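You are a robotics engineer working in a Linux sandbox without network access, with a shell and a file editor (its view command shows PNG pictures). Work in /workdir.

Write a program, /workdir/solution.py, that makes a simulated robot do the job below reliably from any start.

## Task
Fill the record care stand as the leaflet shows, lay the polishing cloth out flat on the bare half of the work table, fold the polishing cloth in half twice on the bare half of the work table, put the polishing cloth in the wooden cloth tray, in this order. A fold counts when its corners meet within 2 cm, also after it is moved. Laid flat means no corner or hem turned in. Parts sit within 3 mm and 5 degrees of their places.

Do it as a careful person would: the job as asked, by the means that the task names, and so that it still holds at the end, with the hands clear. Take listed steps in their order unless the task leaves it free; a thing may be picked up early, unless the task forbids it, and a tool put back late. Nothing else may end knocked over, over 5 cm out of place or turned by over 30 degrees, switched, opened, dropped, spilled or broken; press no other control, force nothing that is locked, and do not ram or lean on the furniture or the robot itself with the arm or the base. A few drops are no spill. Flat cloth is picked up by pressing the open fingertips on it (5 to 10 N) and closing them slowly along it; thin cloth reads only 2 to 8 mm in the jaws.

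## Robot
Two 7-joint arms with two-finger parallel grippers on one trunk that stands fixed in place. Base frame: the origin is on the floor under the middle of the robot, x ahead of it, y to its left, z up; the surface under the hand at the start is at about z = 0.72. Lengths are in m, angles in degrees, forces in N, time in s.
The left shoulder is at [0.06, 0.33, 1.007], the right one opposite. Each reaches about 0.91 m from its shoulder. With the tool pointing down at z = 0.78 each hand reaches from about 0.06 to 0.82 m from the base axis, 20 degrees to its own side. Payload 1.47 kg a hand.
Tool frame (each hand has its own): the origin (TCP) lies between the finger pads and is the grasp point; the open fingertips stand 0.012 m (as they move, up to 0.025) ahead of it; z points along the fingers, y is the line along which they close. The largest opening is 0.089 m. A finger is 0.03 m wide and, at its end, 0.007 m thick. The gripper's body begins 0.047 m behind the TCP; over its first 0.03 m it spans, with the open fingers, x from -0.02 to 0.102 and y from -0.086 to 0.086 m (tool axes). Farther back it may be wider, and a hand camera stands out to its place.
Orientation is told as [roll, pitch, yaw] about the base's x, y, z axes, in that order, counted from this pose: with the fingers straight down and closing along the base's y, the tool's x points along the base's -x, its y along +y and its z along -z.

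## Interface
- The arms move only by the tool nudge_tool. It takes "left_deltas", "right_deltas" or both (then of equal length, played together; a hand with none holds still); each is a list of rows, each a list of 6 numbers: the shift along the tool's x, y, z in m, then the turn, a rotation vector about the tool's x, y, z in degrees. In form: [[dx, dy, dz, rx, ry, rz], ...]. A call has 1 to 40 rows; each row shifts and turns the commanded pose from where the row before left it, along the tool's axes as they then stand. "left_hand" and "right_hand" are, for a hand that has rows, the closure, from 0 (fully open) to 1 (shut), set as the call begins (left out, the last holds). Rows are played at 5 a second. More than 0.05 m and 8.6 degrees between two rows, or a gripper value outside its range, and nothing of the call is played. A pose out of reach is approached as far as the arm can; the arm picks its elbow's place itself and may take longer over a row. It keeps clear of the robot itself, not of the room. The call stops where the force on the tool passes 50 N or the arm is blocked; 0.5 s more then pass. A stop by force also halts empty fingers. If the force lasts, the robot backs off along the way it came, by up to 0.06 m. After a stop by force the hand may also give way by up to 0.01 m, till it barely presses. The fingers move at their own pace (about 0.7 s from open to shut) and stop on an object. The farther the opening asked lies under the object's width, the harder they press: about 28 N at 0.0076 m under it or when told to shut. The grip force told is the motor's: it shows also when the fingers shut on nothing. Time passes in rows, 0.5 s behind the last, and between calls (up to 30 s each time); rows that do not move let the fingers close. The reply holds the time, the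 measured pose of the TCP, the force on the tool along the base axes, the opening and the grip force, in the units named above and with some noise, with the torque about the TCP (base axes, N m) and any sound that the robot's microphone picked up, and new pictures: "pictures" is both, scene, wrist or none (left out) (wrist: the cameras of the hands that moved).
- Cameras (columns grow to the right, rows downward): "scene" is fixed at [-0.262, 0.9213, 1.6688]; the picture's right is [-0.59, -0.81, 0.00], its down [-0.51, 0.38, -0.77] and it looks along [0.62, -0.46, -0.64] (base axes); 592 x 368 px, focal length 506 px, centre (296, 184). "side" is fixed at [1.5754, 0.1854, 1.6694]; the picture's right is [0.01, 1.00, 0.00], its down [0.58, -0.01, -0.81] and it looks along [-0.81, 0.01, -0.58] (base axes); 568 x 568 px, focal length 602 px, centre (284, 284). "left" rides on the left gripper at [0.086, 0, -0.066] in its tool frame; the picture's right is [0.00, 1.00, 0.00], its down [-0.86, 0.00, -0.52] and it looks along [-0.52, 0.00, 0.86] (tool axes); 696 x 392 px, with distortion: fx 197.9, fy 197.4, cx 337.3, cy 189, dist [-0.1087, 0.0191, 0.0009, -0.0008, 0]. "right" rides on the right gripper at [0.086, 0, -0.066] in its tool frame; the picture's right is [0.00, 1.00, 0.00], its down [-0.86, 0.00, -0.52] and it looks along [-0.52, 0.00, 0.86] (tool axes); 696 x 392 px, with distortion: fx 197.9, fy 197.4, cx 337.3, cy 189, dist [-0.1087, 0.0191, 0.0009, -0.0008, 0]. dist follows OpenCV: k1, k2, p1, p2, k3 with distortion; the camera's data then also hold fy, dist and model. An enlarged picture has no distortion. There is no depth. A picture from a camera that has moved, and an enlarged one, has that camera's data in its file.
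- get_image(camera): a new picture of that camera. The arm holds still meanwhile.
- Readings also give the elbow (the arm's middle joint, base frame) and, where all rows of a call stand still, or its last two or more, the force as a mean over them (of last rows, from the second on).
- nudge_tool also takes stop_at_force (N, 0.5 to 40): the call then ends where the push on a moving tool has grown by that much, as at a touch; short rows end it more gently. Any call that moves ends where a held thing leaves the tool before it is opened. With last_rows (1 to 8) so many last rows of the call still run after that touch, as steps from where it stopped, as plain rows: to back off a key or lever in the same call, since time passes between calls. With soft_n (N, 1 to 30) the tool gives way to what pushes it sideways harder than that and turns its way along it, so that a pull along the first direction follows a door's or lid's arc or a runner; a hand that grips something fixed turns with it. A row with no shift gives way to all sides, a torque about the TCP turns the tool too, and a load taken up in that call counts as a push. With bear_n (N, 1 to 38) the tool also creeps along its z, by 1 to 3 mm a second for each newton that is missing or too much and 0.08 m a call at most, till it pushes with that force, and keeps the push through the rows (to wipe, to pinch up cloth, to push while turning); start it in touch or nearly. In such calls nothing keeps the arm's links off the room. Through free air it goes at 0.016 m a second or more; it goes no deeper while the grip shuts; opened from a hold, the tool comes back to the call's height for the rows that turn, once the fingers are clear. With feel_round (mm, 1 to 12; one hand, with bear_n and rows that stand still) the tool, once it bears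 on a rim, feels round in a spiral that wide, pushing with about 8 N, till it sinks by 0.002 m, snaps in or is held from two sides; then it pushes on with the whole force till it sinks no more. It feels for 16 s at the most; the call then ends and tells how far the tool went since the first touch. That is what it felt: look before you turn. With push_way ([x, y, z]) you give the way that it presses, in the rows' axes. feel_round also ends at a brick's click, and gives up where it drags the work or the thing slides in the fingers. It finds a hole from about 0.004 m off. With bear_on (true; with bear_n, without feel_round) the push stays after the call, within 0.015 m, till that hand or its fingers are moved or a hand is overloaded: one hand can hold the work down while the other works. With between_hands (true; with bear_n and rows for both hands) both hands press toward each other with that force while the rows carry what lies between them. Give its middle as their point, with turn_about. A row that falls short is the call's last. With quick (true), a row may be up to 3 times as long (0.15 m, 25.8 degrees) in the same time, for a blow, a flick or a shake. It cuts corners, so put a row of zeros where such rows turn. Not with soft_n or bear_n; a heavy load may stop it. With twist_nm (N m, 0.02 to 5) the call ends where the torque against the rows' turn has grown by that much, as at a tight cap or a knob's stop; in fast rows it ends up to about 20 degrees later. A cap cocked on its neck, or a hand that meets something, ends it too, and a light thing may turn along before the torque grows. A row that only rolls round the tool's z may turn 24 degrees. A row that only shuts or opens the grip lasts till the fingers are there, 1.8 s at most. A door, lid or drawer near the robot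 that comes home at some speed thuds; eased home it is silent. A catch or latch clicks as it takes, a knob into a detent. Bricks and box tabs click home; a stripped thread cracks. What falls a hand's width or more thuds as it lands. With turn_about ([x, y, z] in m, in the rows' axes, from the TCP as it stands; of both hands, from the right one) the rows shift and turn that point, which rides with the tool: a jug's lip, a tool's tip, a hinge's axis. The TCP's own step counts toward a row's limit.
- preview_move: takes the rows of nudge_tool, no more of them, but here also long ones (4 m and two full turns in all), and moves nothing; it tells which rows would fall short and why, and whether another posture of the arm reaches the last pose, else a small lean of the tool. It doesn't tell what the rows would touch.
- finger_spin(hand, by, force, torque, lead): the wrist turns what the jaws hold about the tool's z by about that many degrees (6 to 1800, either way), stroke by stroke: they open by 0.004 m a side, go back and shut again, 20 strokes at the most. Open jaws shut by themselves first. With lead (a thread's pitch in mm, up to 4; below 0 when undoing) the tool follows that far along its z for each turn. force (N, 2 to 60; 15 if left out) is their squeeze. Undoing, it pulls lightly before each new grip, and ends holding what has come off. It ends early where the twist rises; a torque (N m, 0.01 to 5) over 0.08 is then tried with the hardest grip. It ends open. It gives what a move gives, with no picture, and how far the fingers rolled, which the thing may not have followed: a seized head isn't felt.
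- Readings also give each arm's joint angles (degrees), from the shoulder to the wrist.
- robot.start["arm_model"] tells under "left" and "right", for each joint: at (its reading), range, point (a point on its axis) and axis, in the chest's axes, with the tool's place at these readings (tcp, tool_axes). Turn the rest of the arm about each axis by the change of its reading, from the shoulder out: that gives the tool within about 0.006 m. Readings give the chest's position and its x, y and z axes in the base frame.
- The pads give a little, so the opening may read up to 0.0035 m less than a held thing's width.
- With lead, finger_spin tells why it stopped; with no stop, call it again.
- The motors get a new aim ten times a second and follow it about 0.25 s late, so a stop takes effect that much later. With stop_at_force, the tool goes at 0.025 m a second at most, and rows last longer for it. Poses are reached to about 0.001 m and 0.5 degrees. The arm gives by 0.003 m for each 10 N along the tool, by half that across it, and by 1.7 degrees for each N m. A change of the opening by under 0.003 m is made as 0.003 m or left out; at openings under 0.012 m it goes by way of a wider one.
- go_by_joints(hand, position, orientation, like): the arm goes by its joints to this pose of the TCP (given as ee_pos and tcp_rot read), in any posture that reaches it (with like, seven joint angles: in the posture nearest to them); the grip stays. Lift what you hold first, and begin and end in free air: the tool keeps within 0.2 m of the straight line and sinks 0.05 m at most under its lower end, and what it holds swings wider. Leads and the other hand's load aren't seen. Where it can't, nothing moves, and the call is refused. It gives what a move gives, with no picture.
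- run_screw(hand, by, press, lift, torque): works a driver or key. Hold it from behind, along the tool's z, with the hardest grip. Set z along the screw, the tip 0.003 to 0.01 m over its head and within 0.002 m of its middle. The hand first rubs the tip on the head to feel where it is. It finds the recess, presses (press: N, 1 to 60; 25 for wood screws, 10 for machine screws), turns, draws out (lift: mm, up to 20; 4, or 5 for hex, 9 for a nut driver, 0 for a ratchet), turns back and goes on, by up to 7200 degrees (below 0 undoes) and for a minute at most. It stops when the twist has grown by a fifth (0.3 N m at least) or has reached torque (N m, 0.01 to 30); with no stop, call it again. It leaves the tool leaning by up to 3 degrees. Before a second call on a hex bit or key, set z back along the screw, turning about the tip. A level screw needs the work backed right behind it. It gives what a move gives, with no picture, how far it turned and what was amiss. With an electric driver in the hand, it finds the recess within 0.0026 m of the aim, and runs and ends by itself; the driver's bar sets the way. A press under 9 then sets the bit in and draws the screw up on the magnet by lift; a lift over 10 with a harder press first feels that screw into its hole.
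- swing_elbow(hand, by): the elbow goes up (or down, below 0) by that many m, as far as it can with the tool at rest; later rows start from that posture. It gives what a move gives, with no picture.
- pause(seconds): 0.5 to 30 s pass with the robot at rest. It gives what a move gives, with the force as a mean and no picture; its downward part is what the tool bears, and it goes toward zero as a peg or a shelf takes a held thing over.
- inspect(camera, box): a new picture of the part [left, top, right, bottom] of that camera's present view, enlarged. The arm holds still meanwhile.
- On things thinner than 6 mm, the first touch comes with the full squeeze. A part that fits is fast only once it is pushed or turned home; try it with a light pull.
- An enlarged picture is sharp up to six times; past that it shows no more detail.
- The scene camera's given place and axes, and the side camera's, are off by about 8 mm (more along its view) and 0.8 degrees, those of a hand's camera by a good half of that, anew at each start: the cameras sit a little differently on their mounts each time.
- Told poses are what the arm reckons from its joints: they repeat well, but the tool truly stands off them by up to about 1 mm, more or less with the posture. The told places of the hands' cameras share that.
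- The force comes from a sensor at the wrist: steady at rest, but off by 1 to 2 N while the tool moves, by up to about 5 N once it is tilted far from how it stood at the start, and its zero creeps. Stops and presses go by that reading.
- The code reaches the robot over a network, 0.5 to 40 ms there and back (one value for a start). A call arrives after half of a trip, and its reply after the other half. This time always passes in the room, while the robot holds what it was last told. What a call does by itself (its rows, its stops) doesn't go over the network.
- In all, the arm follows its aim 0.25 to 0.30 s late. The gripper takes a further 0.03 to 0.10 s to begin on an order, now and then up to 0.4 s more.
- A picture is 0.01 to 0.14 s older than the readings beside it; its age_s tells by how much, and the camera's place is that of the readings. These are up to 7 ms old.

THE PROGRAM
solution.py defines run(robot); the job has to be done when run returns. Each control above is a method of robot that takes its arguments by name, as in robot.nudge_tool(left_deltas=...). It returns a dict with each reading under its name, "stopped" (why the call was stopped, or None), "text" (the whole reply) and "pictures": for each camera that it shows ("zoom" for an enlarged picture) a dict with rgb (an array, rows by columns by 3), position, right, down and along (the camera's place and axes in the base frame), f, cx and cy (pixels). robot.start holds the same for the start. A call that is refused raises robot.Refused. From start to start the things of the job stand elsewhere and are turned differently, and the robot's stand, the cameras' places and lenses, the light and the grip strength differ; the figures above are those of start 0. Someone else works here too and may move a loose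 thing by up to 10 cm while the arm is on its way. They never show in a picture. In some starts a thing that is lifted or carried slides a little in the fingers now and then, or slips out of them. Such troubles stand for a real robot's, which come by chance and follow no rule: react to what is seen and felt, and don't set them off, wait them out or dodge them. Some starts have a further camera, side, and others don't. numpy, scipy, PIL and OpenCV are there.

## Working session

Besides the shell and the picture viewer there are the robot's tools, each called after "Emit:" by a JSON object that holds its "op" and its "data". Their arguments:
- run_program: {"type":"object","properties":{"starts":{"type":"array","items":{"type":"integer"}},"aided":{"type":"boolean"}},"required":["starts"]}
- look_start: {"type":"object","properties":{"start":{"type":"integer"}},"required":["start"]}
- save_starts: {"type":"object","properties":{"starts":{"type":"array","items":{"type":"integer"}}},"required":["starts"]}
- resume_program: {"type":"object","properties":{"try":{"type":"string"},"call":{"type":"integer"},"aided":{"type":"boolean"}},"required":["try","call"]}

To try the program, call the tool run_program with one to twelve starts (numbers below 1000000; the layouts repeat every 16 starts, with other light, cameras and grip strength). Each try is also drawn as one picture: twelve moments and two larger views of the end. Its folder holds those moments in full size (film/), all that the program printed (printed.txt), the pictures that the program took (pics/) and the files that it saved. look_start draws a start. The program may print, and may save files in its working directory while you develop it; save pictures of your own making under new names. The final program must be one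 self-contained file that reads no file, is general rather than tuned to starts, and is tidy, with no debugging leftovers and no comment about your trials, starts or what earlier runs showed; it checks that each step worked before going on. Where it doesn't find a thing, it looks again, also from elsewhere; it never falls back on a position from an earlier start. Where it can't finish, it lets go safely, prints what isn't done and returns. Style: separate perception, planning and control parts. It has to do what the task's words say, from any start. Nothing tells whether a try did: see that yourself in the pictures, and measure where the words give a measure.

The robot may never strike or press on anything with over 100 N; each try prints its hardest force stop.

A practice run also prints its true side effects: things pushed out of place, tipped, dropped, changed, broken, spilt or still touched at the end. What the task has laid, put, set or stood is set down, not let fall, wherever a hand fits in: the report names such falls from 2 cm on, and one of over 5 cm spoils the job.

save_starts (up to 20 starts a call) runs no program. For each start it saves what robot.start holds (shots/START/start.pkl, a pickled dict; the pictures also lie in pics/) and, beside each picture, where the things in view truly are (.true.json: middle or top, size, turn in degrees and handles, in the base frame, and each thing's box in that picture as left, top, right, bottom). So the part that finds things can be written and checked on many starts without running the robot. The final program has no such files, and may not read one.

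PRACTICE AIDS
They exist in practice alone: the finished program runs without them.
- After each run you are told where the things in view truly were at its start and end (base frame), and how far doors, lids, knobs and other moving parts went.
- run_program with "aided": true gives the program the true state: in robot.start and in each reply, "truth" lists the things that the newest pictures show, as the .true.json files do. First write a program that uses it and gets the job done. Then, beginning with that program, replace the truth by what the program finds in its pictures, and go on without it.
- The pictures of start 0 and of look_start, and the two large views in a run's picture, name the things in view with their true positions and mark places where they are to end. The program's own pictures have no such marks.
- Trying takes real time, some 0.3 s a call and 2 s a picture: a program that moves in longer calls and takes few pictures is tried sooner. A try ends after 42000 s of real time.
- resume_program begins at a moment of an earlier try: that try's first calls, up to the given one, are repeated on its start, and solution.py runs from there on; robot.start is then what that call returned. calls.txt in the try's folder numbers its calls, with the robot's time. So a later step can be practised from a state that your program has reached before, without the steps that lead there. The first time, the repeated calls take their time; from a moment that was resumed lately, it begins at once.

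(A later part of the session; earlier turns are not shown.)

```bash
cd /workdir && cat src/i_cloth.py
```

```text
# ======================================================================================
# The job, steps 2 to 4: the cloth
# ======================================================================================

BENCH_LOOKS = (([0.07, 0.0, 0.42], 0), ([0.20, 0.10, 0.33], 25), ([0.03, 0.14, 0.44], 10))
BENCH_MIDDLE = np.array([0.18, 0.0, 0.0])
BOTH = ("left", "right")
MOST_SPREADS = 3
ROUNDS = 90
PATIENCE = 1800


class Bench:
    """The bare strip of table between the board and the tray, and the hands' moves over it. Places are given
    in its frame: from the middle of its near edge, x into the table, y to the left, z up from the top."""

    def __init__(self, rig, board):
        self.rig = rig
        self.board = board
        self.frame = Pose(at_height(board.world([-0.2, -0.33, 0]), TABLE_Z), board.axes)
        self.tray = None
        self.width = 0.0
        self.holding = set()
        self.free_torques = {}

    def survey(self):
        """Finds the table's edge and the tray, and centres the frame between the tray and the board."""
        for eye, yaw in BENCH_LOOKS:
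            self.bring_camera(eye, [0.12, 0, 0], yaw)
            view = self.rig.look("left", self.frame.world([[x, y, 0] for x in (-0.08, 0.3) for y in (-0.5, 0.25)]))
            edge = find_table_edge(view, self.board)
            self.tray = edge and find_tray(view, edge)
            if self.tray:
                right, left = edge.local(self.tray.skin(0.05))[:, 1].max(), edge.local(self.board.skin(0.05))[:, 1].min()
                self.frame, self.width = edge.carrying(Pose([0, (left + right) / 2, 0])), left - right
                return
        raise Unfinished("the table's edge and the wooden cloth tray weren't found")

    def tray_lane(self):
        """The tray's middle, with x pointing from the bare strip into the tray."""
        tray = self.frame.relative(self.tray)
        return Pose(tray.at, about_up(wrapped(heading(tray.axes[:, 0]), 90) - 90))

    # ---- looking ----

    def bring_camera(self, eye, target, yaw):
        pose = look_pose("left", self.frame.world(eye), self.frame.world(target), heading(self.frame.axes[:, 0]) + yaw)
        self.travel({"left": pose} if self.holding else {"left": pose, "right": RESTING["right"]}, 0.18, {"left": 0.0})

    def view(self, look, middle):
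        """A view of the table about a middle, from one of the BENCH_LOOKS or from part of the way toward that middle."""
        eye, yaw = BENCH_LOOKS[look]
        self.bring_camera(eye + 0.45 * middle * LEFTWARD, middle + AHEAD * 0.02, yaw)
        return self.rig.look("left", self.frame.world(middle + [[x, y, 0] for x in (-0.21, 0.2) for y in (-0.27, 0.27)]))

    def follow_tray(self):
        """Brings the tray's place up to date."""
        view = self.rig.look("left", around(self.tray.at, 0.22))
        tray = fit_tray(view, self.tray) or find_tray(view, self.frame)
        if tray is None:
            self.survey()
        else:
            self.tray = tray

    def obstacles(self):
        """What a hand has to keep off besides the table: the board with its load, and a hand that holds the cloth."""
        return [Body(LADEN_BOARD, self.board.at, self.board.axes), *map(self.rig.hand, self.holding)]

    # ---- moving ----

    def move(self, paths, *pace, **options):
        """Moves hands as the rig does. A hand that has let go may still be stopped by the cloth leaving it; it then goes on."""
        stopped = self.rig.move(paths, *pace, **options)
        if stopped and any(f"({side} hand): the held thing left" in stopped for side in set(paths) - self.holding):
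            stopped = self.rig.move(paths, *pace, **options)
        if stopped:
            raise Setback(stopped)

    def tip(self, side):
        return self.frame.local(fingertips(self.rig.pose(side), self.rig.gap(side)))

    def travel(self, goals, height, gaps=None):
        """Takes hands to their goals, with the TCP at least so high over the table on the way."""
        paths = {}
        for side, goal in goals.items():
            ends = [within_reach(side, Pose(at_height(pose.at, max(pose.at[2], TABLE_Z + height)), pose.axes))
                    for pose in (self.rig.pose(side), goal)]
            paths[side] = [ends[0], *(within_reach(side, pose) for pose in between(side, *ends)), goal]
        longest = max(map(len, paths.values()))
        self.move({side: [path[round(k * (len(path) - 1) / (longest - 1))] for k in range(longest)] for side, path in paths.items()},
                  0.22, gaps, 1)

    def rest(self, *sides):
        self.travel({side: RESTING[side] for side in sides}, 0.2)

    def lead(self, tracks, speed, stance=None, **options):
        """Leads the fingertips of each hand along its track, in a stance or else with the yaw that it has."""
        def axes(side, point):
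            return self.frame.axes @ tool_axes(0, 0, stance[side]) if side in (stance or ()) else upright(side, self.rig.pose(side), point)

        return self.rig.move({side: [tip_pose(side, point, axes(side, point)) for point in self.frame.world(track)]
                              for side, track in tracks.items()}, speed, **options)

    def carry(self, tracks, speed, stance=None, **options):
        """Leads hands that hold the cloth, and makes sure that they still do."""
        stopped = self.lead(tracks, speed, stance, **options)
        if stopped:
            raise Setback(stopped)
        self.check_hold()

    def check_hold(self):
        if any(self.rig.gap(side) < 0.00015 for side in self.holding):
            raise Setback("the fingers don't hold the cloth")

    def hover(self, poses, gap, clear=0.004, outline=None):
        """Brings the fingertips down to just over each hand's pose, making sure that the cloth still has its outline."""
        over = {side: pose.shifted(UP * 0.035) for side, pose in poses.items()}
        if len(poses) == 2:
            room = max(0.26 - apart(*(pose.at for pose in poses.values())), 0) / 2 * self.frame.axes[:, 1]
            over = {side: pose.shifted(SIDES[side] * room) for side, pose in over.items()}
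        self.travel(over, 0.09, dict.fromkeys(poses, gap))
        if outline and outline.disagreement(self.rig.look(next(iter(poses)))) > 0.001:
            raise Setback("the cloth has been moved")
        self.move({side: [pose.shifted(UP * 0.03)] for side, pose in poses.items()}, 0.07, rest=0)
        self.lower(poses, clear)

    def lower(self, poses, clear=0.004):
        """Lowers hands to just over their poses, and notes the torques that they feel in free air."""
        self.move({side: [pose.shifted(UP * clear)] for side, pose in poses.items()}, 0.07)
        self.free_torques.update({side: self.rig.torque(side) for side in poses})

    def touch(self, poses, gap, force, clear=0.004):
        """Brings the fingertips down at each hand's pose till they bear on the cloth."""
        self.hover(poses, gap, clear)
        self.bear(list(poses), force)

    def bear(self, sides, force):
        for _ in range(10):
            self.rig.hold(sides, 2, bear_n=force)
            if all(self.rig.force(side)[2] > 0.5 * force for side in sides):
                if any(self.tip(side)[2] > 0.03 for side in sides):
                    break
                return
        raise Setback("the fingertips don't bear on the cloth")

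    def imbalance(self, side):
        """The torque by which one fingertip bears more than the other."""
        return (self.rig.torque(side) - self.free_torques[side])[0]

    def level(self, sides, force, gap=None):
        """Rolls hands that bear on the cloth so that both fingertips press alike, while the fingers go to the opening gap."""
        rows = {side: [[0.0, 0.0, 0.0, float(np.clip(3.0 * self.imbalance(side), -0.7, 0.7)), 0.0, 0.0], [0.0] * 6, [0.0] * 6] for side in sides}
        self.rig.play(rows, None if gap is None else dict.fromkeys(sides, gap), bear_n=force)

    def bear_evenly(self, sides, force):
        self.bear(sides, force)
        for _ in range(3):
            if max(abs(self.imbalance(side)) / self.rig.gap(side) for side in sides) < 0.15 * force:
                break
            self.level(sides, force)

    def gather(self, sides, opening, force=PINCH_FORCE, last_force=None):
        """Presses the open fingertips on the cloth and shuts them along it, step by step.
        Easing to a small last_force lets lower layers drop out of the ridge."""
        self.holding.update(sides)
        self.bear_evenly(sides, force)
        for gap in np.arange(opening - 0.008, 0.02, -0.008):
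            self.level(sides, force, gap)
        if last_force:
            self.rig.hold(sides, 2, bear_n=last_force)
        self.level(sides, last_force or force, 0.0)
        self.check_hold()

    def firm_up(self, side, force, squeeze):
        """Shuts the fingers anew on the ridge that they have raised, if they don't squeeze it so hard."""
        for _ in range(2):
            if self.rig.grip(side) < squeeze:
                self.rig.hold([side], 1, bear_n=force)
            if self.rig.grip(side) >= squeeze:
                break
            for gap in (0.014, 0.0):
                self.rig.hold([side], 2, gap, bear_n=force)

    def pinch(self, poses, opening, clear=0.004, outline=None, force=PINCH_FORCE, last_force=None, squeeze=2):
        """Pinches the cloth up at each hand's pose and lifts it a little."""
        self.hover(poses, opening, clear, outline)
        self.gather(list(poses), opening, force, last_force)
        for side in poses:
            self.firm_up(side, last_force or force, squeeze)
        self.move({side: [self.rig.pose(side).shifted(UP * 0.025)] for side in poses}, 0.08, rest=0)
        self.check_hold()

    def open(self, sides, gap):
        self.rig.hold(sides, 2, gap)
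        self.holding.difference_update(sides)

    def let_go(self, sides, gap=0.04, sweep=(0, 0, 0)):
        """Opens the fingers where they are, sweeps them aside and lifts them out of the cloth."""
        self.open(sides, gap)
        paths = {}
        for side in sides:
            pose = self.rig.pose(side)
            tip = fingertips(pose) + self.frame.axes @ sweep
            paths[side] = [tip_pose(side, tip, pose.axes), tip_pose(side, tip + UP * 0.08, upright(side, pose, tip))]
        self.move(paths, 0.11, rest=0)

    def put_down(self):
        """Lays whatever the hands hold on the strip, and lets go of it there."""
        if self.holding:
            middle = np.mean([self.tip(side) for side in self.holding], axis=0)
            if middle[2] < 0.04 and middle[0] > 0.03 and abs(middle[1]) < 0.2:
                track = np.array([at_height(middle, 0.012)])
            else:
                track = np.array([at_height(middle, max(middle[2], 0.06)), [0.27, 0, 0.06], [0.27, 0, 0.025]])
            self.lead({side: track + at_height(self.tip(side) - middle, 0) for side in self.holding}, 0.12, rest=1)
            self.let_go(list(self.holding))

    def rest_free_hands(self):
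        """Takes each hand that holds nothing to its resting place, by the joints if its arm is in a tight posture."""
        for side in sorted(set(BOTH) - self.holding, key=lambda side: -self.tip(side)[2]):
            try:
                self.rest(side)
            except Setback:
                pose = self.rig.pose(side)
                self.move({side: [within_reach(side, Pose(at_height(pose.at, RESTING[side].at[2]), pose.axes))]}, 0.15)
                self.rig.take_posture(side, RESTING[side].at.tolist(), tool_yaw(RESTING[side].axes))

    def withdraw(self):
        """Lays down whatever the hands hold and takes them away, as far as that can be done."""
        for step in (self.rest_free_hands, self.put_down, self.rest_free_hands):
            with contextlib.suppress(Setback, self.rig.robot.Refused):
                step()

    def press(self, points):
        """Presses each hand's shut fingers on the cloth at its point."""
        self.touch({side: press_pose(side, self.frame, np.array(point)) for side, point in points.items()}, 0.0, 4)

    def slide(self, points):
        """Slides each hand that presses on the cloth to its point."""
        self.move({side: [press_pose(side, self.frame, np.array(point))] for side, point in points.items()}, 0.07, rest=1, bear_n=4)

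    def lift_off(self, sides):
        self.move({side: [within_reach(side, self.rig.pose(side).shifted(UP * 0.08))] for side in sides}, 0.17, rest=0)

    def shift_cloth(self, start, goal):
        """Presses the left hand's open fingers on the cloth and slides and turns it from one pose to another.
        It leaves the table's edge first, and goes sideways last."""
        turn = wrapped(heading(goal.axes[:, 0]) - heading(start.axes[:, 0]))
        shifts = (goal.at - start.at) * [[1, 0, 0], [1, 1, 0]] @ self.frame.axes.T
        pose = pinch_pose("left", self.frame.world(start.at), heading(self.frame.carrying(start).axes[:, 1]), 0.08, 175 - turn / 2)
        if pose is None:
            raise Setback("the cloth is out of reach")
        self.touch({"left": pose}, 0.08, 5)
        pose = self.rig.pose("left")
        path = [Pose(pose.at + shift, about_up(share * turn) @ pose.axes) for shift, share in zip(shifts, (0.4, 1.0))]
        self.rig.move({"left": path}, 0.07, rest=1, bear_n=5)
        self.lift_off(["left"])


class ClothWork:
    """Lays the cloth flat, folds it twice and puts it in the tray."""

    def __init__(self, rig, bench):
        self.rig = rig
        self.bench = bench
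        self.folds = 0
        self.crease = 0.0
        self.is_put = False
        self.remedies = []
        self.setbacks = 0
        self.spreads = 0
        self.tail = -AHEAD

    def observe(self, looks=(0,), middle=BENCH_MIDDLE):
        views = [self.bench.view(look, middle) for look in looks]
        return Outline(views, self.bench.frame, middle + UP * (0.0015 + 0.0025 * self.folds))

    def find_cloth(self):
        """The cloth's outline, on the bare strip or in the tray, from one place after another."""
        middles = [BENCH_MIDDLE, at_height(self.bench.tray_lane().at, TRAY_FLOOR)]
        for look in range(len(BENCH_LOOKS)):
            for middle in middles[::-1] if self.is_put else middles:
                outline = self.observe((look,), middle)
                if outline.area > 0.005:
                    return outline
        raise Unfinished("the polishing cloth isn't to be seen")

    def carry_both(self, track, span, speed, stance=None, step=0.0):
        """Leads both hands along a track, so far apart along the bench's y, and the right one higher by step."""
        self.bench.carry({"left": np.array(track) + [0, span / 2, 0], "right": np.array(track) + [0, -span / 2, step]},
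                         speed, stance)

    def span(self):
        return apart(self.bench.tip("left"), self.bench.tip("right"))

    def midway(self):
        return (self.bench.tip("left") + self.bench.tip("right")) / 2

    # ---- laying flat ----
< truncated lines 300-371 >
...        return
        self.spread_by(grip)
        outline, held = self.observe_held(), bench.tip("right")
        grip = None if open_hem(outline) else shoulder_grip(outline, held, range(10, 100)) or shoulder_grip(outline, held, range(-70, -10))
        self.note(outline, grip)
        if grip is not None:
            self.spread_by(grip)
        bench.let_go(["right"])

    def unfold(self, outline):
        """Begins anew with cloth that isn't folded neatly, from the free corner of its top layer."""
        self.tail = fit_oblong(outline, SIZES[self.folds], self.crease).axes @ (LEFTWARD - AHEAD)
        self.folds, self.is_put, self.remedies, self.spreads = 0, False, [], 1
        self.spread(outline, 0.013, force=8, last_force=3)

    def turn_over(self, pinches, stance):
        """Lifts the cloth by its near hem and lays it on its other face, combing it over the table's edge."""
        self.bench.pinch(pinches, CREASE_OPENING, force=8)
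        self.carry_both([at_height(self.midway(), 0.06), [0.1, 0, 0.27], [-0.05, 0, 0.27], [-0.05, 0, 0.15], [0.04, 0, 0.06],
                         [0.27, 0, 0.025], [0.285, 0, 0.015]], self.span() - 0.002, 0.15, stance)
        self.bench.let_go(BOTH)

    def lift_by_near_hem(self, outline, pinches, stance):
        """Lifts the cloth by its near hem till it hangs free, and lays it down again."""
        self.bench.pinch(pinches, CREASE_OPENING, force=8)
        self.peek('hem')
        self.carry_both([self.midway() + [0.01, 0, 0.03], [0.2, 0, 0.2], [0.27, 0, 0.275]], self.span() - 0.002, 0.15, stance)
        self.lay_down(outline, stance)

    def swing_round(self, outline, pinches):
        """Lifts the cloth by its right hem, swings that round to where the near hem was, and lays the cloth down again."""
        bench = self.bench
        bench.pinch({"left": pinches["left"]}, CREASE_OPENING, force=8)
        bench.move({"left": [leaning_back("left", self.rig.pose("left"), 25)]}, 0.1, rest=0)
        bench.pinch({"right": pinches["right"]}, CREASE_OPENING, force=8)
        self.peek('hem')
        span = self.span() - 0.002
        for turn, middle in ((60, [0.17, -0.08, 0.12]), (30, [0.18, -0.04, 0.22]), (0, [0.27, 0, 0.275])):
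            bench.carry({side: [middle + sign * span / 2 * about_up(turn)[:, 1]] for side, sign in SIDES.items()},
                        0.17, {side: yaw + turn for side, yaw in NARROW.items()}, rest=0)
        self.lay_down(outline, NARROW)

    def lay_down(self, outline, stance):
        """Lays the hanging cloth down toward the robot till the hem in the hands hangs over the table's edge.
        One hand after the other lets go and presses on the far part, and then both draw the hem back over the edge."""
        bench = self.bench
        span = self.stretch(stance) if self.span() < 0.25 else self.span()
        self.carry_both([[0.325, 0, 0.278]], span, 0.15, stance)
        self.carry_both([[0.32, 0, 0.256], [0.285, 0, 0.236], [0.245, 0, 0.22], [0.205, 0, 0.198], [0.08, 0, 0.078], [0.02, 0, 0.05],
                         [-0.022, 0, 0.046], [-0.02, 0, 0.02], [-0.014, 0, 0.008]], span, 0.12, stance)
        for side, sign in SIDES.items():
            bench.let_go([side], 0.03, [-0.012, 0, 0])
            bench.press({side: [0.14, sign * 0.13, 0]})
            if bench.holding and outline.later_share(self.rig.look(side), fingertips(self.rig.pose(side))) < 0.6:
                raise Setback("too little of the cloth lies on the table")
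        bench.slide({side: [0.262, sign * 0.13, 0] for side, sign in SIDES.items()})
        bench.lift_off(BOTH)

    def pull_in(self, outline):
        """Slides cloth that hangs over the table's edge onto the table."""
        start = outline.centre + AHEAD * 0.04
        self.bench.press({"left": start})
        self.bench.slide({"left": [start[0] + np.clip(0.33 - outline.points[:, 0].max(), 0.02, 0.08), 0, 0]})
        self.bench.lift_off(["left"])

    def smooth(self, outline, square):
        """Slides the near hem over the table's edge, which opens what is tucked under there. Then one hand after
        the other goes to a far corner, and both draw these corners apart and pull the cloth back by them."""
        bench, points = self.bench, square.local(outline.points)
        near = points[:, 0].min()
        slid = Pose([-0.055 - near, 0, 0])
        holds = {side: [near + 0.085, sign * 0.13, 0] for side, sign in SIDES.items()}
        bench.press({side: square.world(hold) for side, hold in holds.items()})
        bench.slide({side: slid.world(hold) for side, hold in holds.items()})
        corners = {side: slid.world(points[(points @ [1, sign, 0]).argmax()] - [0.012, sign * 0.002, 0]) for side, sign in SIDES.items()}
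        for side in BOTH:
            bench.press({side: corners[side]})
        self.peek('corners')
        for pull in (0, 0.322 - max(corner[0] for corner in corners.values())):
            bench.slide({side: [corners[side][0] + pull, sign * (HALF + 0.001), 0] for side, sign in SIDES.items()})
        bench.lift_off(BOTH)

    def wipe(self, square, corner):
        """Holds the cloth down with one hand, and wipes outward over one of its CORNERS with the other."""
        bench = self.bench
        side, other = BOTH if corner[1] > 0 else BOTH[::-1]
        start, end = (press_pose(side, bench.frame, square.world(corner * place)) for place in (HALF - 0.06, HALF + 0.012))
        bench.press({other: square.world([0, -0.14 * corner[1], 0])})
        bench.hover({side: start}, 0.0)
        bench.move({side: [end.shifted(UP * 0.003)]}, 0.05, rest=0)
        bench.lift_off(BOTH)

    def flatten(self, outline, square):
        """Applies the first suitable remedy for which the hands find a hold. Failing that, it spreads the cloth anew."""
        near, side = near_pinches(self.bench.frame, outline), side_pinches(self.bench.frame, outline)
        steps = {"pull": partial(self.pull_in, outline),
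                 "smooth": partial(self.smooth, outline, square),
                 "wipe": partial(self.wipe, square, CORNERS[faults(outline, square).argmax()]),
                 "lift": near and partial(self.lift_by_near_hem, outline, *near),
                 "turn": near and partial(self.turn_over, *near),
                 "swing": side and partial(self.swing_round, outline, side)}
        remedy = next(filter(steps.get, suitable_remedies(outline, square, self.remedies)), None)
        if remedy:
            self.remedies.append(remedy)
            steps[remedy]()
        elif self.spreads >= MOST_SPREADS:
            self.remedies, self.spreads = [], 0
            self.loosen(outline)
        else:
            self.remedies, self.spreads = [], self.spreads + 1
            self.spread(outline)

    # ---- folding ----

    def fold_first(self, outline, pinches):
        """Lifts the cloth by its middle line, so that it hangs in half, and combs it over the table's edge as it lays it down."""
        bench = self.bench
        bench.pinch(pinches, CREASE_OPENING, outline=outline)
        span = self.span() - 0.001
        self.carry_both([at_height(self.midway(), 0.06), at_height(self.midway(), 0.16), [-0.04, 0, 0.16]], span, 0.15, WIDE)
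        self.carry_both([[-0.04, 0, 0.06], [0.0, 0, 0.03], [0.05, 0, 0.012], [0.16, 0, 0.005]], span, 0.12, WIDE)
        bench.open(BOTH, 0.018)
        self.folds, self.crease, self.remedies = 1, 0.0, []
        self.carry_both([[0.165, 0, 0.014], [0.183, 0, 0.012], [0.191, 0, 0.0015]], span, 0.06, WIDE)
        bench.lift_off(BOTH)

    def straighten(self, strip):
        """Draws the folded strip along by one end, which takes waves out of it."""
        self.remedies.append("straighten")
        self.bench.press({"left": strip.world(LEFTWARD * (HALF - 0.04))})
        self.bench.slide({"left": strip.world(LEFTWARD * (HALF - 0.01))})
        self.bench.lift_off(["left"])

    def fold_second(self, outline, strip):
        """Folds the strip in the same way. The right hand pinches the first crease, which has both layers, and lifts it
        to a tent, so that the left hand can gather both layers beside the hems."""
        bench = self.bench
        line = bench.frame.carrying(strip).carrying(Pose(np.zeros(3), about_up(90)))
        ridge = close_pinch("right", line, -0.07, CREASE_OPENING)
        gathering = close_pinch("left", line.carrying(Pose(AHEAD * MOST_SKEW / 2)), 0.05, GATHER_OPENING)
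        bench.hover({"left": gathering.shifted(UP * 0.016), "right": ridge}, CREASE_OPENING, outline=outline)
        bench.gather(["right"], CREASE_OPENING, 15)
        self.peek('ridge')
        ridge = self.rig.pose("right")
        for attempt, force in enumerate((PINCH_FORCE, 14, 14)):
            if attempt:
                self.rig.hold(["left"], 4, 0.08, bear_n=PINCH_FORCE)
                bench.holding.remove("left")
                bench.move({"right": [ridge.shifted(UP * 0.01)], "left": [gathering.shifted(UP * 0.03)]}, 0.06, rest=0)
            bench.move({"right": [ridge.shifted(UP * 0.03)], "left": [gathering.shifted(UP * 0.03)]}, 0.06, {"left": GATHER_OPENING})
            self.peek('tent', outline, line)
            bench.lower({"left": gathering})
            bench.gather(["left"], GATHER_OPENING, force)
            length = outline.later_length(self.rig.look("left"), line.carrying(Pose(LEFTWARD * 0.05))) - self.rig.gap("left")
            self.peek('pinched', length)
            if length < GATHERED_LENGTH:
                break
        span, middle, lane = self.span() - 0.001, at_height(self.midway(), 0), -0.095 * LEFTWARD
        self.carry_both([middle + UP * 0.06, middle + UP * 0.15, lane + [-0.04, 0, 0.15]], span, 0.15, CLOSE, 0.0165)
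        self.carry_both(lane + [[-0.04, 0, 0.05], [0.0, 0, 0.025], [0.05, 0, 0.008], [0.15, 0, 0.004]], span, 0.12, CLOSE, 0.0165)
        bench.open(BOTH, 0.018)
        self.folds, self.crease, self.remedies = 2, 0.0, []
        self.carry_both([self.midway() + UP * 0.06], span, 0.15, CLOSE)
        self.carry_both([self.midway() + UP * 0.04], 0.28, 0.2, CLOSE)

    def take_crease(self, outline, packet):
        """Takes the twice folded cloth with the right hand by the middle of its last crease."""
        bench = self.bench
        bench.rest("left")
        bench.hover({"right": bench.frame.carrying(crease_pinch(packet))}, EDGE_OPENING, 0.005, outline)
        bench.bear(["right"], 5)
        bench.holding.add("right")
        for gap in (EDGE_OPENING - 0.012, 0.0):
            self.rig.hold(["right"], 2, gap, bear_n=5)
        self.peek('taken')
        if not 0.0013 < self.rig.gap("right") < 0.008:
            bench.let_go(["right"], EDGE_OPENING)
            raise Setback("the fingers haven't taken the crease")

    def settle(self, outline, packet):
        """Lifts the twice folded cloth by its last crease and draws it along, which brings its layers in line."""
        self.remedies.append("settle")
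        self.take_crease(outline, packet)
        track = at_height(self.bench.tip("right"), 0) + [[0.0, 0, 0.03], [0.0, 0, 0.06], [0.05, 0, 0.05], [0.08, 0, 0.02], [0.09, 0, 0.008]]
        self.bench.carry({"right": track}, 0.08)
        self.bench.let_go(["right"], 0.024)

    def shift(self, pose, goal):
        self.bench.shift_cloth(pose, goal)
        self.crease = heading(goal.axes[:, 0])

    # ---- putting away ----

    def put_away(self, outline, packet):
        """Takes the folded cloth by its last crease and draws it over the rim into the tray."""
        bench, tray = self.bench, self.bench.tray_lane()
        self.take_crease(outline, packet)
        rim, end, stance = -TRAY_ROOM / 2, HALF / 2 - 0.014, heading(tray.axes[:, 0]) - 90
        track = [[rim - 0.015, 0, 0.045], [rim + 0.03, 0, 0.045], [0, 0, 0.03], [end - 0.003, 0, 0.018], [end, 0, 0.012]]
        bench.carry({"right": [bench.tip("right") + 0.012 * packet.axes[:, 0] + UP * 0.025, *tray.world(track)]}, 0.08, {"right": stance})
        self.is_put = True
        bench.let_go(["right"], 0.024)

    # ---- the order of things ----

    def go_on_unfolded(self, outline):
        """Folds the cloth if it lies flat. The weave has a skew, and the slack that comes of it has to end up
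        under the folded cloth, so cloth that is skewed to the left is swung round first."""
        square = fit_oblong(outline, SIZES[0])
        middle = paired_pinches(self.bench.frame, square, CLOTH_SIDE - 2 * SIDE_INSET, WIDE)
        side = skew(outline, square) > MOST_SKEW and self.remedies.count("swing") < 3 and side_pinches(self.bench.frame, outline)
        if not middle or faults(outline, square).max() > FLAT_WITHIN:
            self.flatten(outline, square)
        elif side:
            self.remedies.append("swing")
            self.swing_round(outline, side)
        else:
            self.fold_first(outline, middle)

    def go_on_folded_once(self, outline):
        strip, goal = find_folded(outline, 1, self.crease), Pose([HALF + 0.018, -0.04, 0], about_up(-90))
        if strip is None and not self.remedies and abs(outline.area / CLOTH_SIDE ** 2 - 0.5) < 0.04:
            self.straighten(fit_oblong(outline, SIZES[1], self.crease))
        elif strip is None:
            self.unfold(outline)
        elif lies_at(strip, goal, 0.015, 4):
            self.fold_second(outline, strip)
        else:
            self.shift(strip, goal)

    def go_on_folded_twice(self, outline):
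        packet = find_folded(outline, 2, self.crease)
        goal = self.bench.tray_lane().carrying(Pose([-(TRAY_ROOM + HALF) / 2 - 0.04, 0, 0]))
        if packet is None or self.is_put:
            self.unfold(outline)
        elif not self.remedies:
            self.settle(outline, packet)
        elif lies_at(packet, goal, 0.015, 6):
            self.put_away(outline, packet)
        else:
            self.shift(packet, goal)

    def take_next_step(self):
        """Looks how the cloth lies and takes the step that is due. Returns whether all is done."""
        outline = self.find_cloth()
        self.report(outline)
        if self.folds == 2:
            self.bench.follow_tray()
            if lies_in_tray(outline, self.bench.tray_lane()):
                return True
        (self.go_on_unfolded, self.go_on_folded_once, self.go_on_folded_twice)[self.folds](outline)
        return False

    def finish(self):
        """Takes step after step. It gives up on cloth that isn't flat after PATIENCE seconds."""
        self.bench.survey()
        trouble, deadline = "the cloth doesn't come to lie as it should", self.rig.time + PATIENCE
        for _ in range(ROUNDS):
            if not self.folds and self.rig.time > deadline:
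                break
            try:
                if self.take_next_step():
                    return
                self.setbacks = 0
            except Setback as setback:
                trouble = str(setback)
                self.setbacks += 1
                self.bench.withdraw()
        raise Unfinished(trouble)
```

```bash
cd /workdir && sed -n 296,375p src/i_cloth.py; cat src/z_run.py; cat xp.py; cat xq.py
```

```text
    def midway(self):
        return (self.bench.tip("left") + self.bench.tip("right")) / 2

    # ---- laying flat ----

    def take_by(self, grips, clear, **forces):
        """Pinches the cloth with the right hand at one of the grips: the first in reach, or a later one after a setback."""
        bench = self.bench
        choices = ((grip_pose("right", bench.frame.carrying(grip), opening, bench.obstacles()), opening) for grip, opening in grips)
        choices = list(itertools.islice((choice for choice in choices if choice[0]), self.setbacks + 1))
        if not choices:
            raise Setback("the cloth is out of reach")
        bench.rest("left")
        bench.pinch({"right": choices[-1][0]}, choices[-1][1], clear, **forces)
        self.peek('first')

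    def trail(self, track):
        """Lifts what the right hand holds till it hangs free, and lays it out toward the tray in a long shape."""
        self.bench.carry({"right": [self.bench.tip("right") + UP * 0.08, [0.14, 0.06, 0.40], [0.14, 0.08, 0.40], [0.14, 0.02, 0.34], *track]}, 0.17)

    def lay_out(self):
        """Lays what the right hand holds on the strip, so that its lowest point, which is a corner, lies at the left."""
        self.trail([[0.15, -0.11, 0.1], [0.15, -0.17, 0.012]])
        self.bench.let_go(["right"])
        self.tail = LEFTWARD

    def loosen(self, outline):
        """Lifts the top layer by its middle, so that folds fall open, and lays the cloth out again."""
        self.take_by([(middle_grip(outline, self.bench.tray_lane()), CREASE_OPENING)], 0.02, force=7, last_force=3)
        self.lay_out()

    def stretch(self, stance=None):
        """Draws the hands apart till the cloth between them is taut. Returns the span at which they can carry it."""
        middle = self.midway()
        self.bench.lead({side: [middle + sign * 0.17 * LEFTWARD] for side, sign in SIDES.items()}, 0.05, stance, rest=0, stop_at_force=2.5)
        self.bench.check_hold()
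        return self.span() - 0.006

    def spread_by(self, grip):
        """Takes a grip with the left hand, stretches the cloth between both hands and combs it over the table's edge.
        The right hand keeps hold."""
        bench = self.bench
        pose = grip_pose("left", bench.frame.carrying(grip), CREASE_OPENING, bench.obstacles())
        if pose is None:
            raise Setback("the cloth is out of reach")
        bench.pinch({"left": pose}, CREASE_OPENING, 0.006, force=8, last_force=3, squeeze=15)
        self.peek('second')
        middles = np.linspace(at_height(self.midway(), 0.1), [0.1, 0, 0.3], 3)
        ways = np.linspace(heading(bench.tip("left") - bench.tip("right")) % 360, 90, 3)
        arms = np.array([about_up(way)[:, 0] for way in ways]) * (self.span() - 0.003) / 2
        bench.carry({side: middles + sign * arms for side, sign in SIDES.items()}, 0.17, rest=0)
        self.carry_both([[0.1, 0, 0.33]], self.span(), 0.17, {"left": WIDE["left"]})
        self.carry_both([[-0.05, 0, 0.33], [-0.05, 0, 0.2], [0.04, 0, 0.08], [0.14, 0, 0.04], [0.29, 0, 0.03], [0.3, 0, 0.015]],
                        self.stretch(), 0.17)
        bench.let_go(["left"])

    def observe_held(self):
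        """The outline of the cloth, which has to reach up to the right hand."""
        outline = self.observe()
        if outline.gap(self.bench.tip("right"))[0] > 0.09:
            raise Setback("the cloth has slipped out of the fingers")
        return outline

    def spread(self, outline, clear=0.007, **forces):
        """Opens the cloth out, so that a hem lies open on its near side."""
        bench = self.bench
        self.take_by(tip_grips(self.observe((0, 1), outline.middle), bench.tray_lane(), self.tail), clear, **forces)
        self.tail = -AHEAD
        self.trail([[0.15, -0.2, 0.1], [0.15, -0.31, 0.05]])
        outline = self.observe_held()
        grip = shoulder_grip(outline, bench.tip("right"), range(-45, 46))
        self.note(outline, grip)
        if grip is None:
            bench.rest("left")
            self.lay_out()
            return
        self.spread_by(grip)
        outline, held = self.observe_held(), bench.tip("right")
        grip = None if open_hem(outline) else shoulder_grip(outline, held, range(10, 100)) or shoulder_grip(outline, held, range(-70, -10))
        self.note(outline, grip)
# ======================================================================================
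# The whole job
# ======================================================================================

STEPS = ("filling the record care stand", "laying the polishing cloth flat", "folding it twice", "putting it in its tray")


def run(robot):
    rig = Rig(robot)
    stand, cloth = StandWork(rig), None
    try:
        stand.fill()
        cloth = ClothWork(rig, Bench(rig, stand.board))
        cloth.finish()
        print("Done: the stand is filled, and the cloth lies folded twice in its tray.")
    except (Setback, Unfinished, robot.Refused) as trouble:
        steps_done = 1 + cloth.folds if cloth else 0
        print(f"Not done: {', '.join(STEPS[steps_done:])}. Stopped because {trouble}.")
    with contextlib.suppress(Setback, robot.Refused):
        if cloth:
            cloth.bench.withdraw()
        else:
            stand.back_off()
# ---- experiment helpers (dev only) ----
import os as _os, pickle as _pk, re as _re
START = int(_re.search(r'start(\d+)', _os.getcwd()).group(1))
_init = Rig.__init__
def _init2(self, robot):
    f = '/workdir/cache/lens%d.pkl' % START
    if 'scene' in robot.start.get('pictures', {}) and 'left' in robot.start['pictures']:
        _pk.dump(robot.start['pictures'], open(f, 'wb'))
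    else:
        robot.start['pictures'] = _pk.load(open(f, 'rb')) if _os.path.exists(f) else _pk.load(open('/workdir/shots/%d/start.pkl' % START, 'rb'))['pictures']
    _init(self, robot)
    _RIG[0] = self
    t = robot.start.get('truth')
    if t: _TRUTH.update({x['name']: x for x in (t['things'] if isinstance(t, dict) else t)})
Rig.__init__ = _init2
def true_corners():
    c = _TRUTH['polishing cloth']; k = np.array(c['own_corners'])
    0 and log('  TRUE corners', (k * 1000).round().astype(int).tolist(), 'open', c['lies_open'], 'top', c['top_z'], 'sides', np.linalg.norm(k - np.roll(k, 1, 0), axis=1) * 1000)
    return k
def snap(rig, cam, pts, name):
    v = rig.look(cam, pts); im = v.rgb[..., ::-1].astype(np.uint8).copy()
    if 'polishing cloth' in _TRUTH:
        for i, u in enumerate(v.project(true_corners())):
            u = tuple(int(x) for x in np.clip(u, -999, 9999)); cv2.circle(im, u, 3, (0, 0, 255), 1); cv2.putText(im, str(i), (u[0] + 4, u[1] - 4), 0, .4, (255, 0, 0), 1)
    cv2.imwrite('s%03d_%s.png' % (_N[0], name), im); return v
def P(x, y, z, roll=0, pitch=0, yaw=0): return Pose([x, y, z], tool_axes(roll, pitch, yaw))
def overhead(rig, c, name, side='left', h=0.36, half=0.19):
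    c = at_height(c, TABLE_Z); goal = look_pose(side, c + [-0.12, 0, h], c, 40); now = rig.pose(side)
    up = Pose(at_height(now.at, max(now.at[2], 0.9)), now.axes)
    rig.move({side: [up, *between(side, up, goal)]}); return snap(rig, side, around(c, half), name)
def xpose(s, x, y, z, pitch=0, yaw=90):
    return within_reach(s, Pose([x, y, max(z, 0.745)], turned([0, np.radians(pitch), 0]) @ tool_axes(0, 0, yaw * SIDES[s])))
def pinch(rig, goals, gap=0.055, bear=7):
    S = list(goals)
    up = {s: Pose(at_height(rig.pose(s).at, max(rig.pose(s).at[2], 0.82)), rig.pose(s).axes) for s in S}
    rig.move({s: [up[s], Pose(at_height(g.at, 0.82), g.axes), Pose(at_height(g.at, 0.76), g.axes)] for s, g in goals.items()}, gaps=dict.fromkeys(S, gap), rest=0)
    rig.move({s: [Pose(at_height(g.at, 0.7425), g.axes)] for s, g in goals.items()}, 0.05, rest=1)
    rig.hold(S, 2, bear_n=bear); rig.hold(S, 2, 0.0, bear_n=bear)
    if max(rig.gap(s) for s in S) > 0.003: rig.hold(S, 2, 0.0, bear_n=3)
def park_right(rig): 
    now = rig.pose('right'); rig.move({'right': [Pose(at_height(now.at, max(now.at[2], 0.85)), now.axes), P(0.42, -0.25, 0.95, yaw=-70)]})
def touch(rig, goals, gap=0.02, bear=5):
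    S = list(goals)
    up = {s: Pose(at_height(rig.pose(s).at, max(rig.pose(s).at[2], 0.80)), rig.pose(s).axes) for s in S}
    rig.move({s: [up[s], Pose(at_height(g.at, 0.80), g.axes), Pose(at_height(g.at, 0.765), g.axes)] for s, g in goals.items()}, gaps=dict.fromkeys(S, gap), rest=0)
    rig.move({s: [Pose(at_height(g.at, 0.7212 + fingertip_reach(gap)), g.axes)] for s, g in goals.items()}, 0.05, rest=1)
    rig.hold(S, 2, bear_n=bear)
def shift(rig, sides, d, speed=0.06, **k):
    return rig.move({s: [rig.pose(s).shifted(np.array(d))] for s in sides}, speed, **k)
def sidepose(s, q, theta=42, psi=0):
    axes = turned([np.radians(-SIDES[s] * theta), 0, 0]) @ tool_axes(0, 0, -SIDES[s] * psi)
    return Pose(np.array(q) - 0.024 * axes[:, 2], axes)
def side_posture(rig, s, pose):
    rpy = Rotation.from_matrix(pose.axes @ FINGERS_DOWN).as_euler('xyz', degrees=True)
    rig.call('go_by_joints', hand=s, position=[float(x) for x in pose.at], orientation=[float(x) for x in rpy], like=[0, 5, 0, 135, 50, 60, 130])
    log(rig.readings[s + '_joint angles'])
def flat_axes(s, el, az, roll):
    k = SIDES[s]; return about_up(k * (90 - az)) @ turned([np.radians(-k * (90 - el)), 0, 0]) @ tool_axes(0, 0, 180 + k * roll)
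def flatpose(s, q, el, az, roll, gap=0.0):
    """q: middle of the lower pad's tip line"""
    axes = flat_axes(s, el, az, roll); n = SIDES[s] * axes[:, 1]
    return Pose(np.array(q) + n * gap / 2 - fingertip_reach(gap) * axes[:, 2], axes)
def posture(rig, s, pose, like):
    rpy = Rotation.from_matrix(pose.axes @ FINGERS_DOWN).as_euler('xyz', degrees=True)
    rig.call('go_by_joints', hand=s, position=[float(x) for x in pose.at], orientation=[float(x) for x in rpy], like=like)
    log(rig.readings[s + '_joint angles'])
RUN = int(_re.search(r'runs/(\d+)', _os.getcwd()).group(1))
# ---- cloth experiment helpers (dev only) ----
def dev_bench(rig, fresh=True):
    f = '/workdir/cache/bench%d.pkl' % START
    if fresh:
        rig.move({"right": [RESTING['right']]})
        rig.take_posture("left", *PARKED)
        sw = StandWork(rig); sw.search = lambda *a: True; sw.find_stand()
        b = Bench(rig, sw.board); b.survey()
        _pk.dump((b.board.at, b.board.axes, b.frame.at, b.frame.axes, b.tray.at, b.tray.axes, b.width, rig.cameras['left'].mount, rig.cameras['left'].gains), open(f, 'wb'))
        t = _TRUTH.get('wooden cloth tray') or _TRUTH.get('tray')
        log('bench', (b.frame.at - b.board.at) * 1000, round(heading(b.frame.axes[:, 0]), 2), 'w %.3f' % b.width, 'tray', t and ((b.tray.at - (t.get('top') or t['centre'])) * 1000, b.tray.yaw - t['yaw'] - 90))
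    else:
        d = _pk.load(open(f, 'rb')); b = Bench(rig, Body(BOARD, d[0], d[1])); b.frame = Pose(d[2], d[3]); b.tray = Body(TRAY, d[4], d[5]); b.width = d[6]
        rig.cameras['left'].mount, rig.cameras['left'].gains = d[7:9]
    _BENCH[0] = b
    return b
_BENCH = [None]
_sv = Bench.survey
def _sv2(b):
    _sv(b); _BENCH[0] = b; rig = b.rig
    _pk.dump((b.board.at, b.board.axes, b.frame.at, b.frame.axes, b.tray.at, b.tray.axes, b.width, rig.cameras['left'].mount, rig.cameras['left'].gains), open('/workdir/cache/bench%d.pkl' % START, 'wb'))
    log('  bench', b.frame.at * 1000, round(heading(b.frame.axes[:, 0]), 2), 'w %.3f' % b.width)
Bench.survey = _sv2
def tc():
    c = _TRUTH.get('polishing cloth')
    if not c: return None
    k = _BENCH[0].frame.local(np.array(c['own_corners']))
    log('  TRUE', (k * 1000).round().astype(int).tolist(), 'open', c['lies_open'], 'top %.0f' % (c['top_z'] * 1000 - 720), 'sides', (np.linalg.norm(k - np.roll(k, 1, 0), axis=1) * 1000).round(), 'MEET %.0f' % (1000 * np.linalg.norm(k[:, None] - k, axis=2).max()))
    return k
def planpic(view, o, name, polys=(), dots=()):
    im = o.plan.of(view, view.rgb)[..., ::-1].astype(np.uint8)[::-1, ::-1].copy(); n = len(im) - 1
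    U = lambda p: tuple(n - int(round(x)) for x in ((np.asarray(p) - o.middle - o.plan.cells[0, 0]) / o.plan.step)[1::-1])
    for p in o.points[::4]: cv2.circle(im, U(p), 0, (255, 0, 255), -1)
    for poly in polys: cv2.polylines(im, [np.array([U(p) for p in poly])], True, (0, 0, 255), 1)
    for p in dots: cv2.drawMarker(im, U(p), (255, 255, 0), cv2.MARKER_CROSS, 9)
    k = tc()
    for i, p in enumerate([] if k is None else k): cv2.circle(im, U(p), 3, (255, 0, 0), 1); cv2.putText(im, str(i), (U(p)[0] + 4, U(p)[1] - 4), 0, .45, (255, 0, 0), 1)
    cv2.imwrite('s%03d_%s.png' % (_N[0], name), im[170:-180, 120:-120])
_VIEW = [None]
_oi = Outline.__init__
def _oi2(self, views, *a, **k): _oi(self, views, *a, **k); self.view = views[0]
Outline.__init__ = _oi2
def _report(self, o):
    size = SIZES[self.folds]; sq = fit_oblong(o, size, self.crease if self.folds else 0)
    cs = sq.world(CORNERS * [*size, 0] / 2); sg = side_gaps(o, sq, size) * 1000
    extra = ('faults', faults(o, sq) * 1000, 'hem', (lambda r: r and (round(heading(r[0].axes[:, 0])), round(r[1] * 1000)))(open_hem(o)), self.remedies) if not self.folds else ('excess', -(np.median(sg[:2], axis=1) + np.median(sg[2:], axis=1)))
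    log('  SEEN f%d area %.2f' % (self.folds, o.area / CLOTH_SIDE ** 2), sq.at[:2] * 1000, '%.1f' % heading(sq.axes[:, 0]), 'sides', sg.min(1).round(), sg.max(1).round(), 'corners', (o.gap(cs) * 1000).round(), *extra)
    planpic(o.view, o, 'state', [cs])
_dis = Outline.disagreement
def _dis2(self, view, *a):
    r = _dis(self, view, *a); log('  DISAGREE %.1f cm2' % (r * 1e4)); return r
Outline.disagreement = _dis2
ClothWork.report = _report
def _note(self, o, g):
    h = open_hem(o); log('  NOTE area %.2f' % (o.area / CLOTH_SIDE ** 2), 'held %.0f' % (o.gap(self.bench.tip('right'))[0] * 1000), 'hem', h and round(h[1] * 1000), 'grip', g and (g.at[:2] * 1000, round(heading(g.axes[:, 0]))))
    planpic(o.view, o, 'kite', [g.world([[-.023, 0, 0], [.023, 0, 0]])] if g else [])
ClothWork.note = _note

def state(c, size, name, height=0.004):
    o = c.observe(height=height); f = fit_oblong(o, size); sg = side_gaps(o, f, size) * 1000
    log('  SEEN', name, 'area %.2f' % (o.area / CLOTH_SIDE ** 2), f.at[:2] * 1000, '%.1f' % heading(f.axes[:, 0]), 'sides', sg.min(1), sg.max(1))
    planpic(o.view, o, name, [f.world(CORNERS * [*size, 0] / 2)]); k = _BENCH[0].frame.local(np.array(_TRUTH['polishing cloth']['own_corners'])); log('  MEET %.0f' % (1000 * np.linalg.norm(k[:, None] - k, axis=2).max())); return f
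def peek(rig, name):
    b = _BENCH[0]; snap(rig, 'side' if 'side' in rig.lenses else 'scene', b.frame.world([[x, y, z] for x in (0.05, 0.3) for y in ((-0.13, 0.13) if name == 'hang' else (-0.45, -0.05)) for z in (0, .17 if name == 'hang' else .05)]), name)
    tc()
def _peek(self, name, v=0, line=None):
    if name == 'tent':
        log('  TENT LEN %.0f' % (1000 * v.later_length(self.rig.look('left'), line.carrying(Pose(LEFTWARD * 0.05)))), 'line', self.bench.frame.local(line.at) * 1000); tc(); return
    log('  GAPS', name, [(round(self.rig.gap(s) * 1000, 1), round(self.rig.grip(s))) for s in BOTH], 'LEN %.0f' % (v * 1000) if v else '')
    if name in ('pinched', 'taken'): jaws(self.rig, name, ['left' if name == 'pinched' else 'right'])
    if name in ('top', 'stretched'): snap(self.rig, 'side' if 'side' in self.rig.lenses else 'scene', self.bench.frame.world([[x, y, z] for x in (0.05, 0.2) for y in (-0.2, 0.2) for z in (0, .42)]), name); tc()
ClothWork.peek = _peek
def jaws(rig, name, sides=BOTH):
    for s in sides: snap(rig, s, rig.pose(s).world([[x, y, z] for x in (0, 0.03) for y in (-0.05, 0.05) for z in (-0.015, 0.07)]), name + '_' + s)
    tc()
def zoomat(rig, cam, p, half, name):
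    b = _BENCH[0]; snap(rig, cam, b.frame.world(np.array(p) + half * np.array([[x, y, z] for x in (-1, 1) for y in (-1, 1) for z in (0, .5)])), name)
def closeup(rig, side, p, yaw, name, half=0.035, back=0.12, h=0.12):
    b = _BENCH[0]; eye = b.frame.world(np.array(p) - back * about_up(yaw)[:, 0] + UP * h); ax = tool_axes(0, -25, heading(b.frame.axes[:, 0]) + yaw)
    b.travel({side: within_reach(side, Pose(eye - ax @ HAND_CAMERA.at, ax))}, 0.06, {side: 0.0}); zoomat(rig, side, p, half, name)
```

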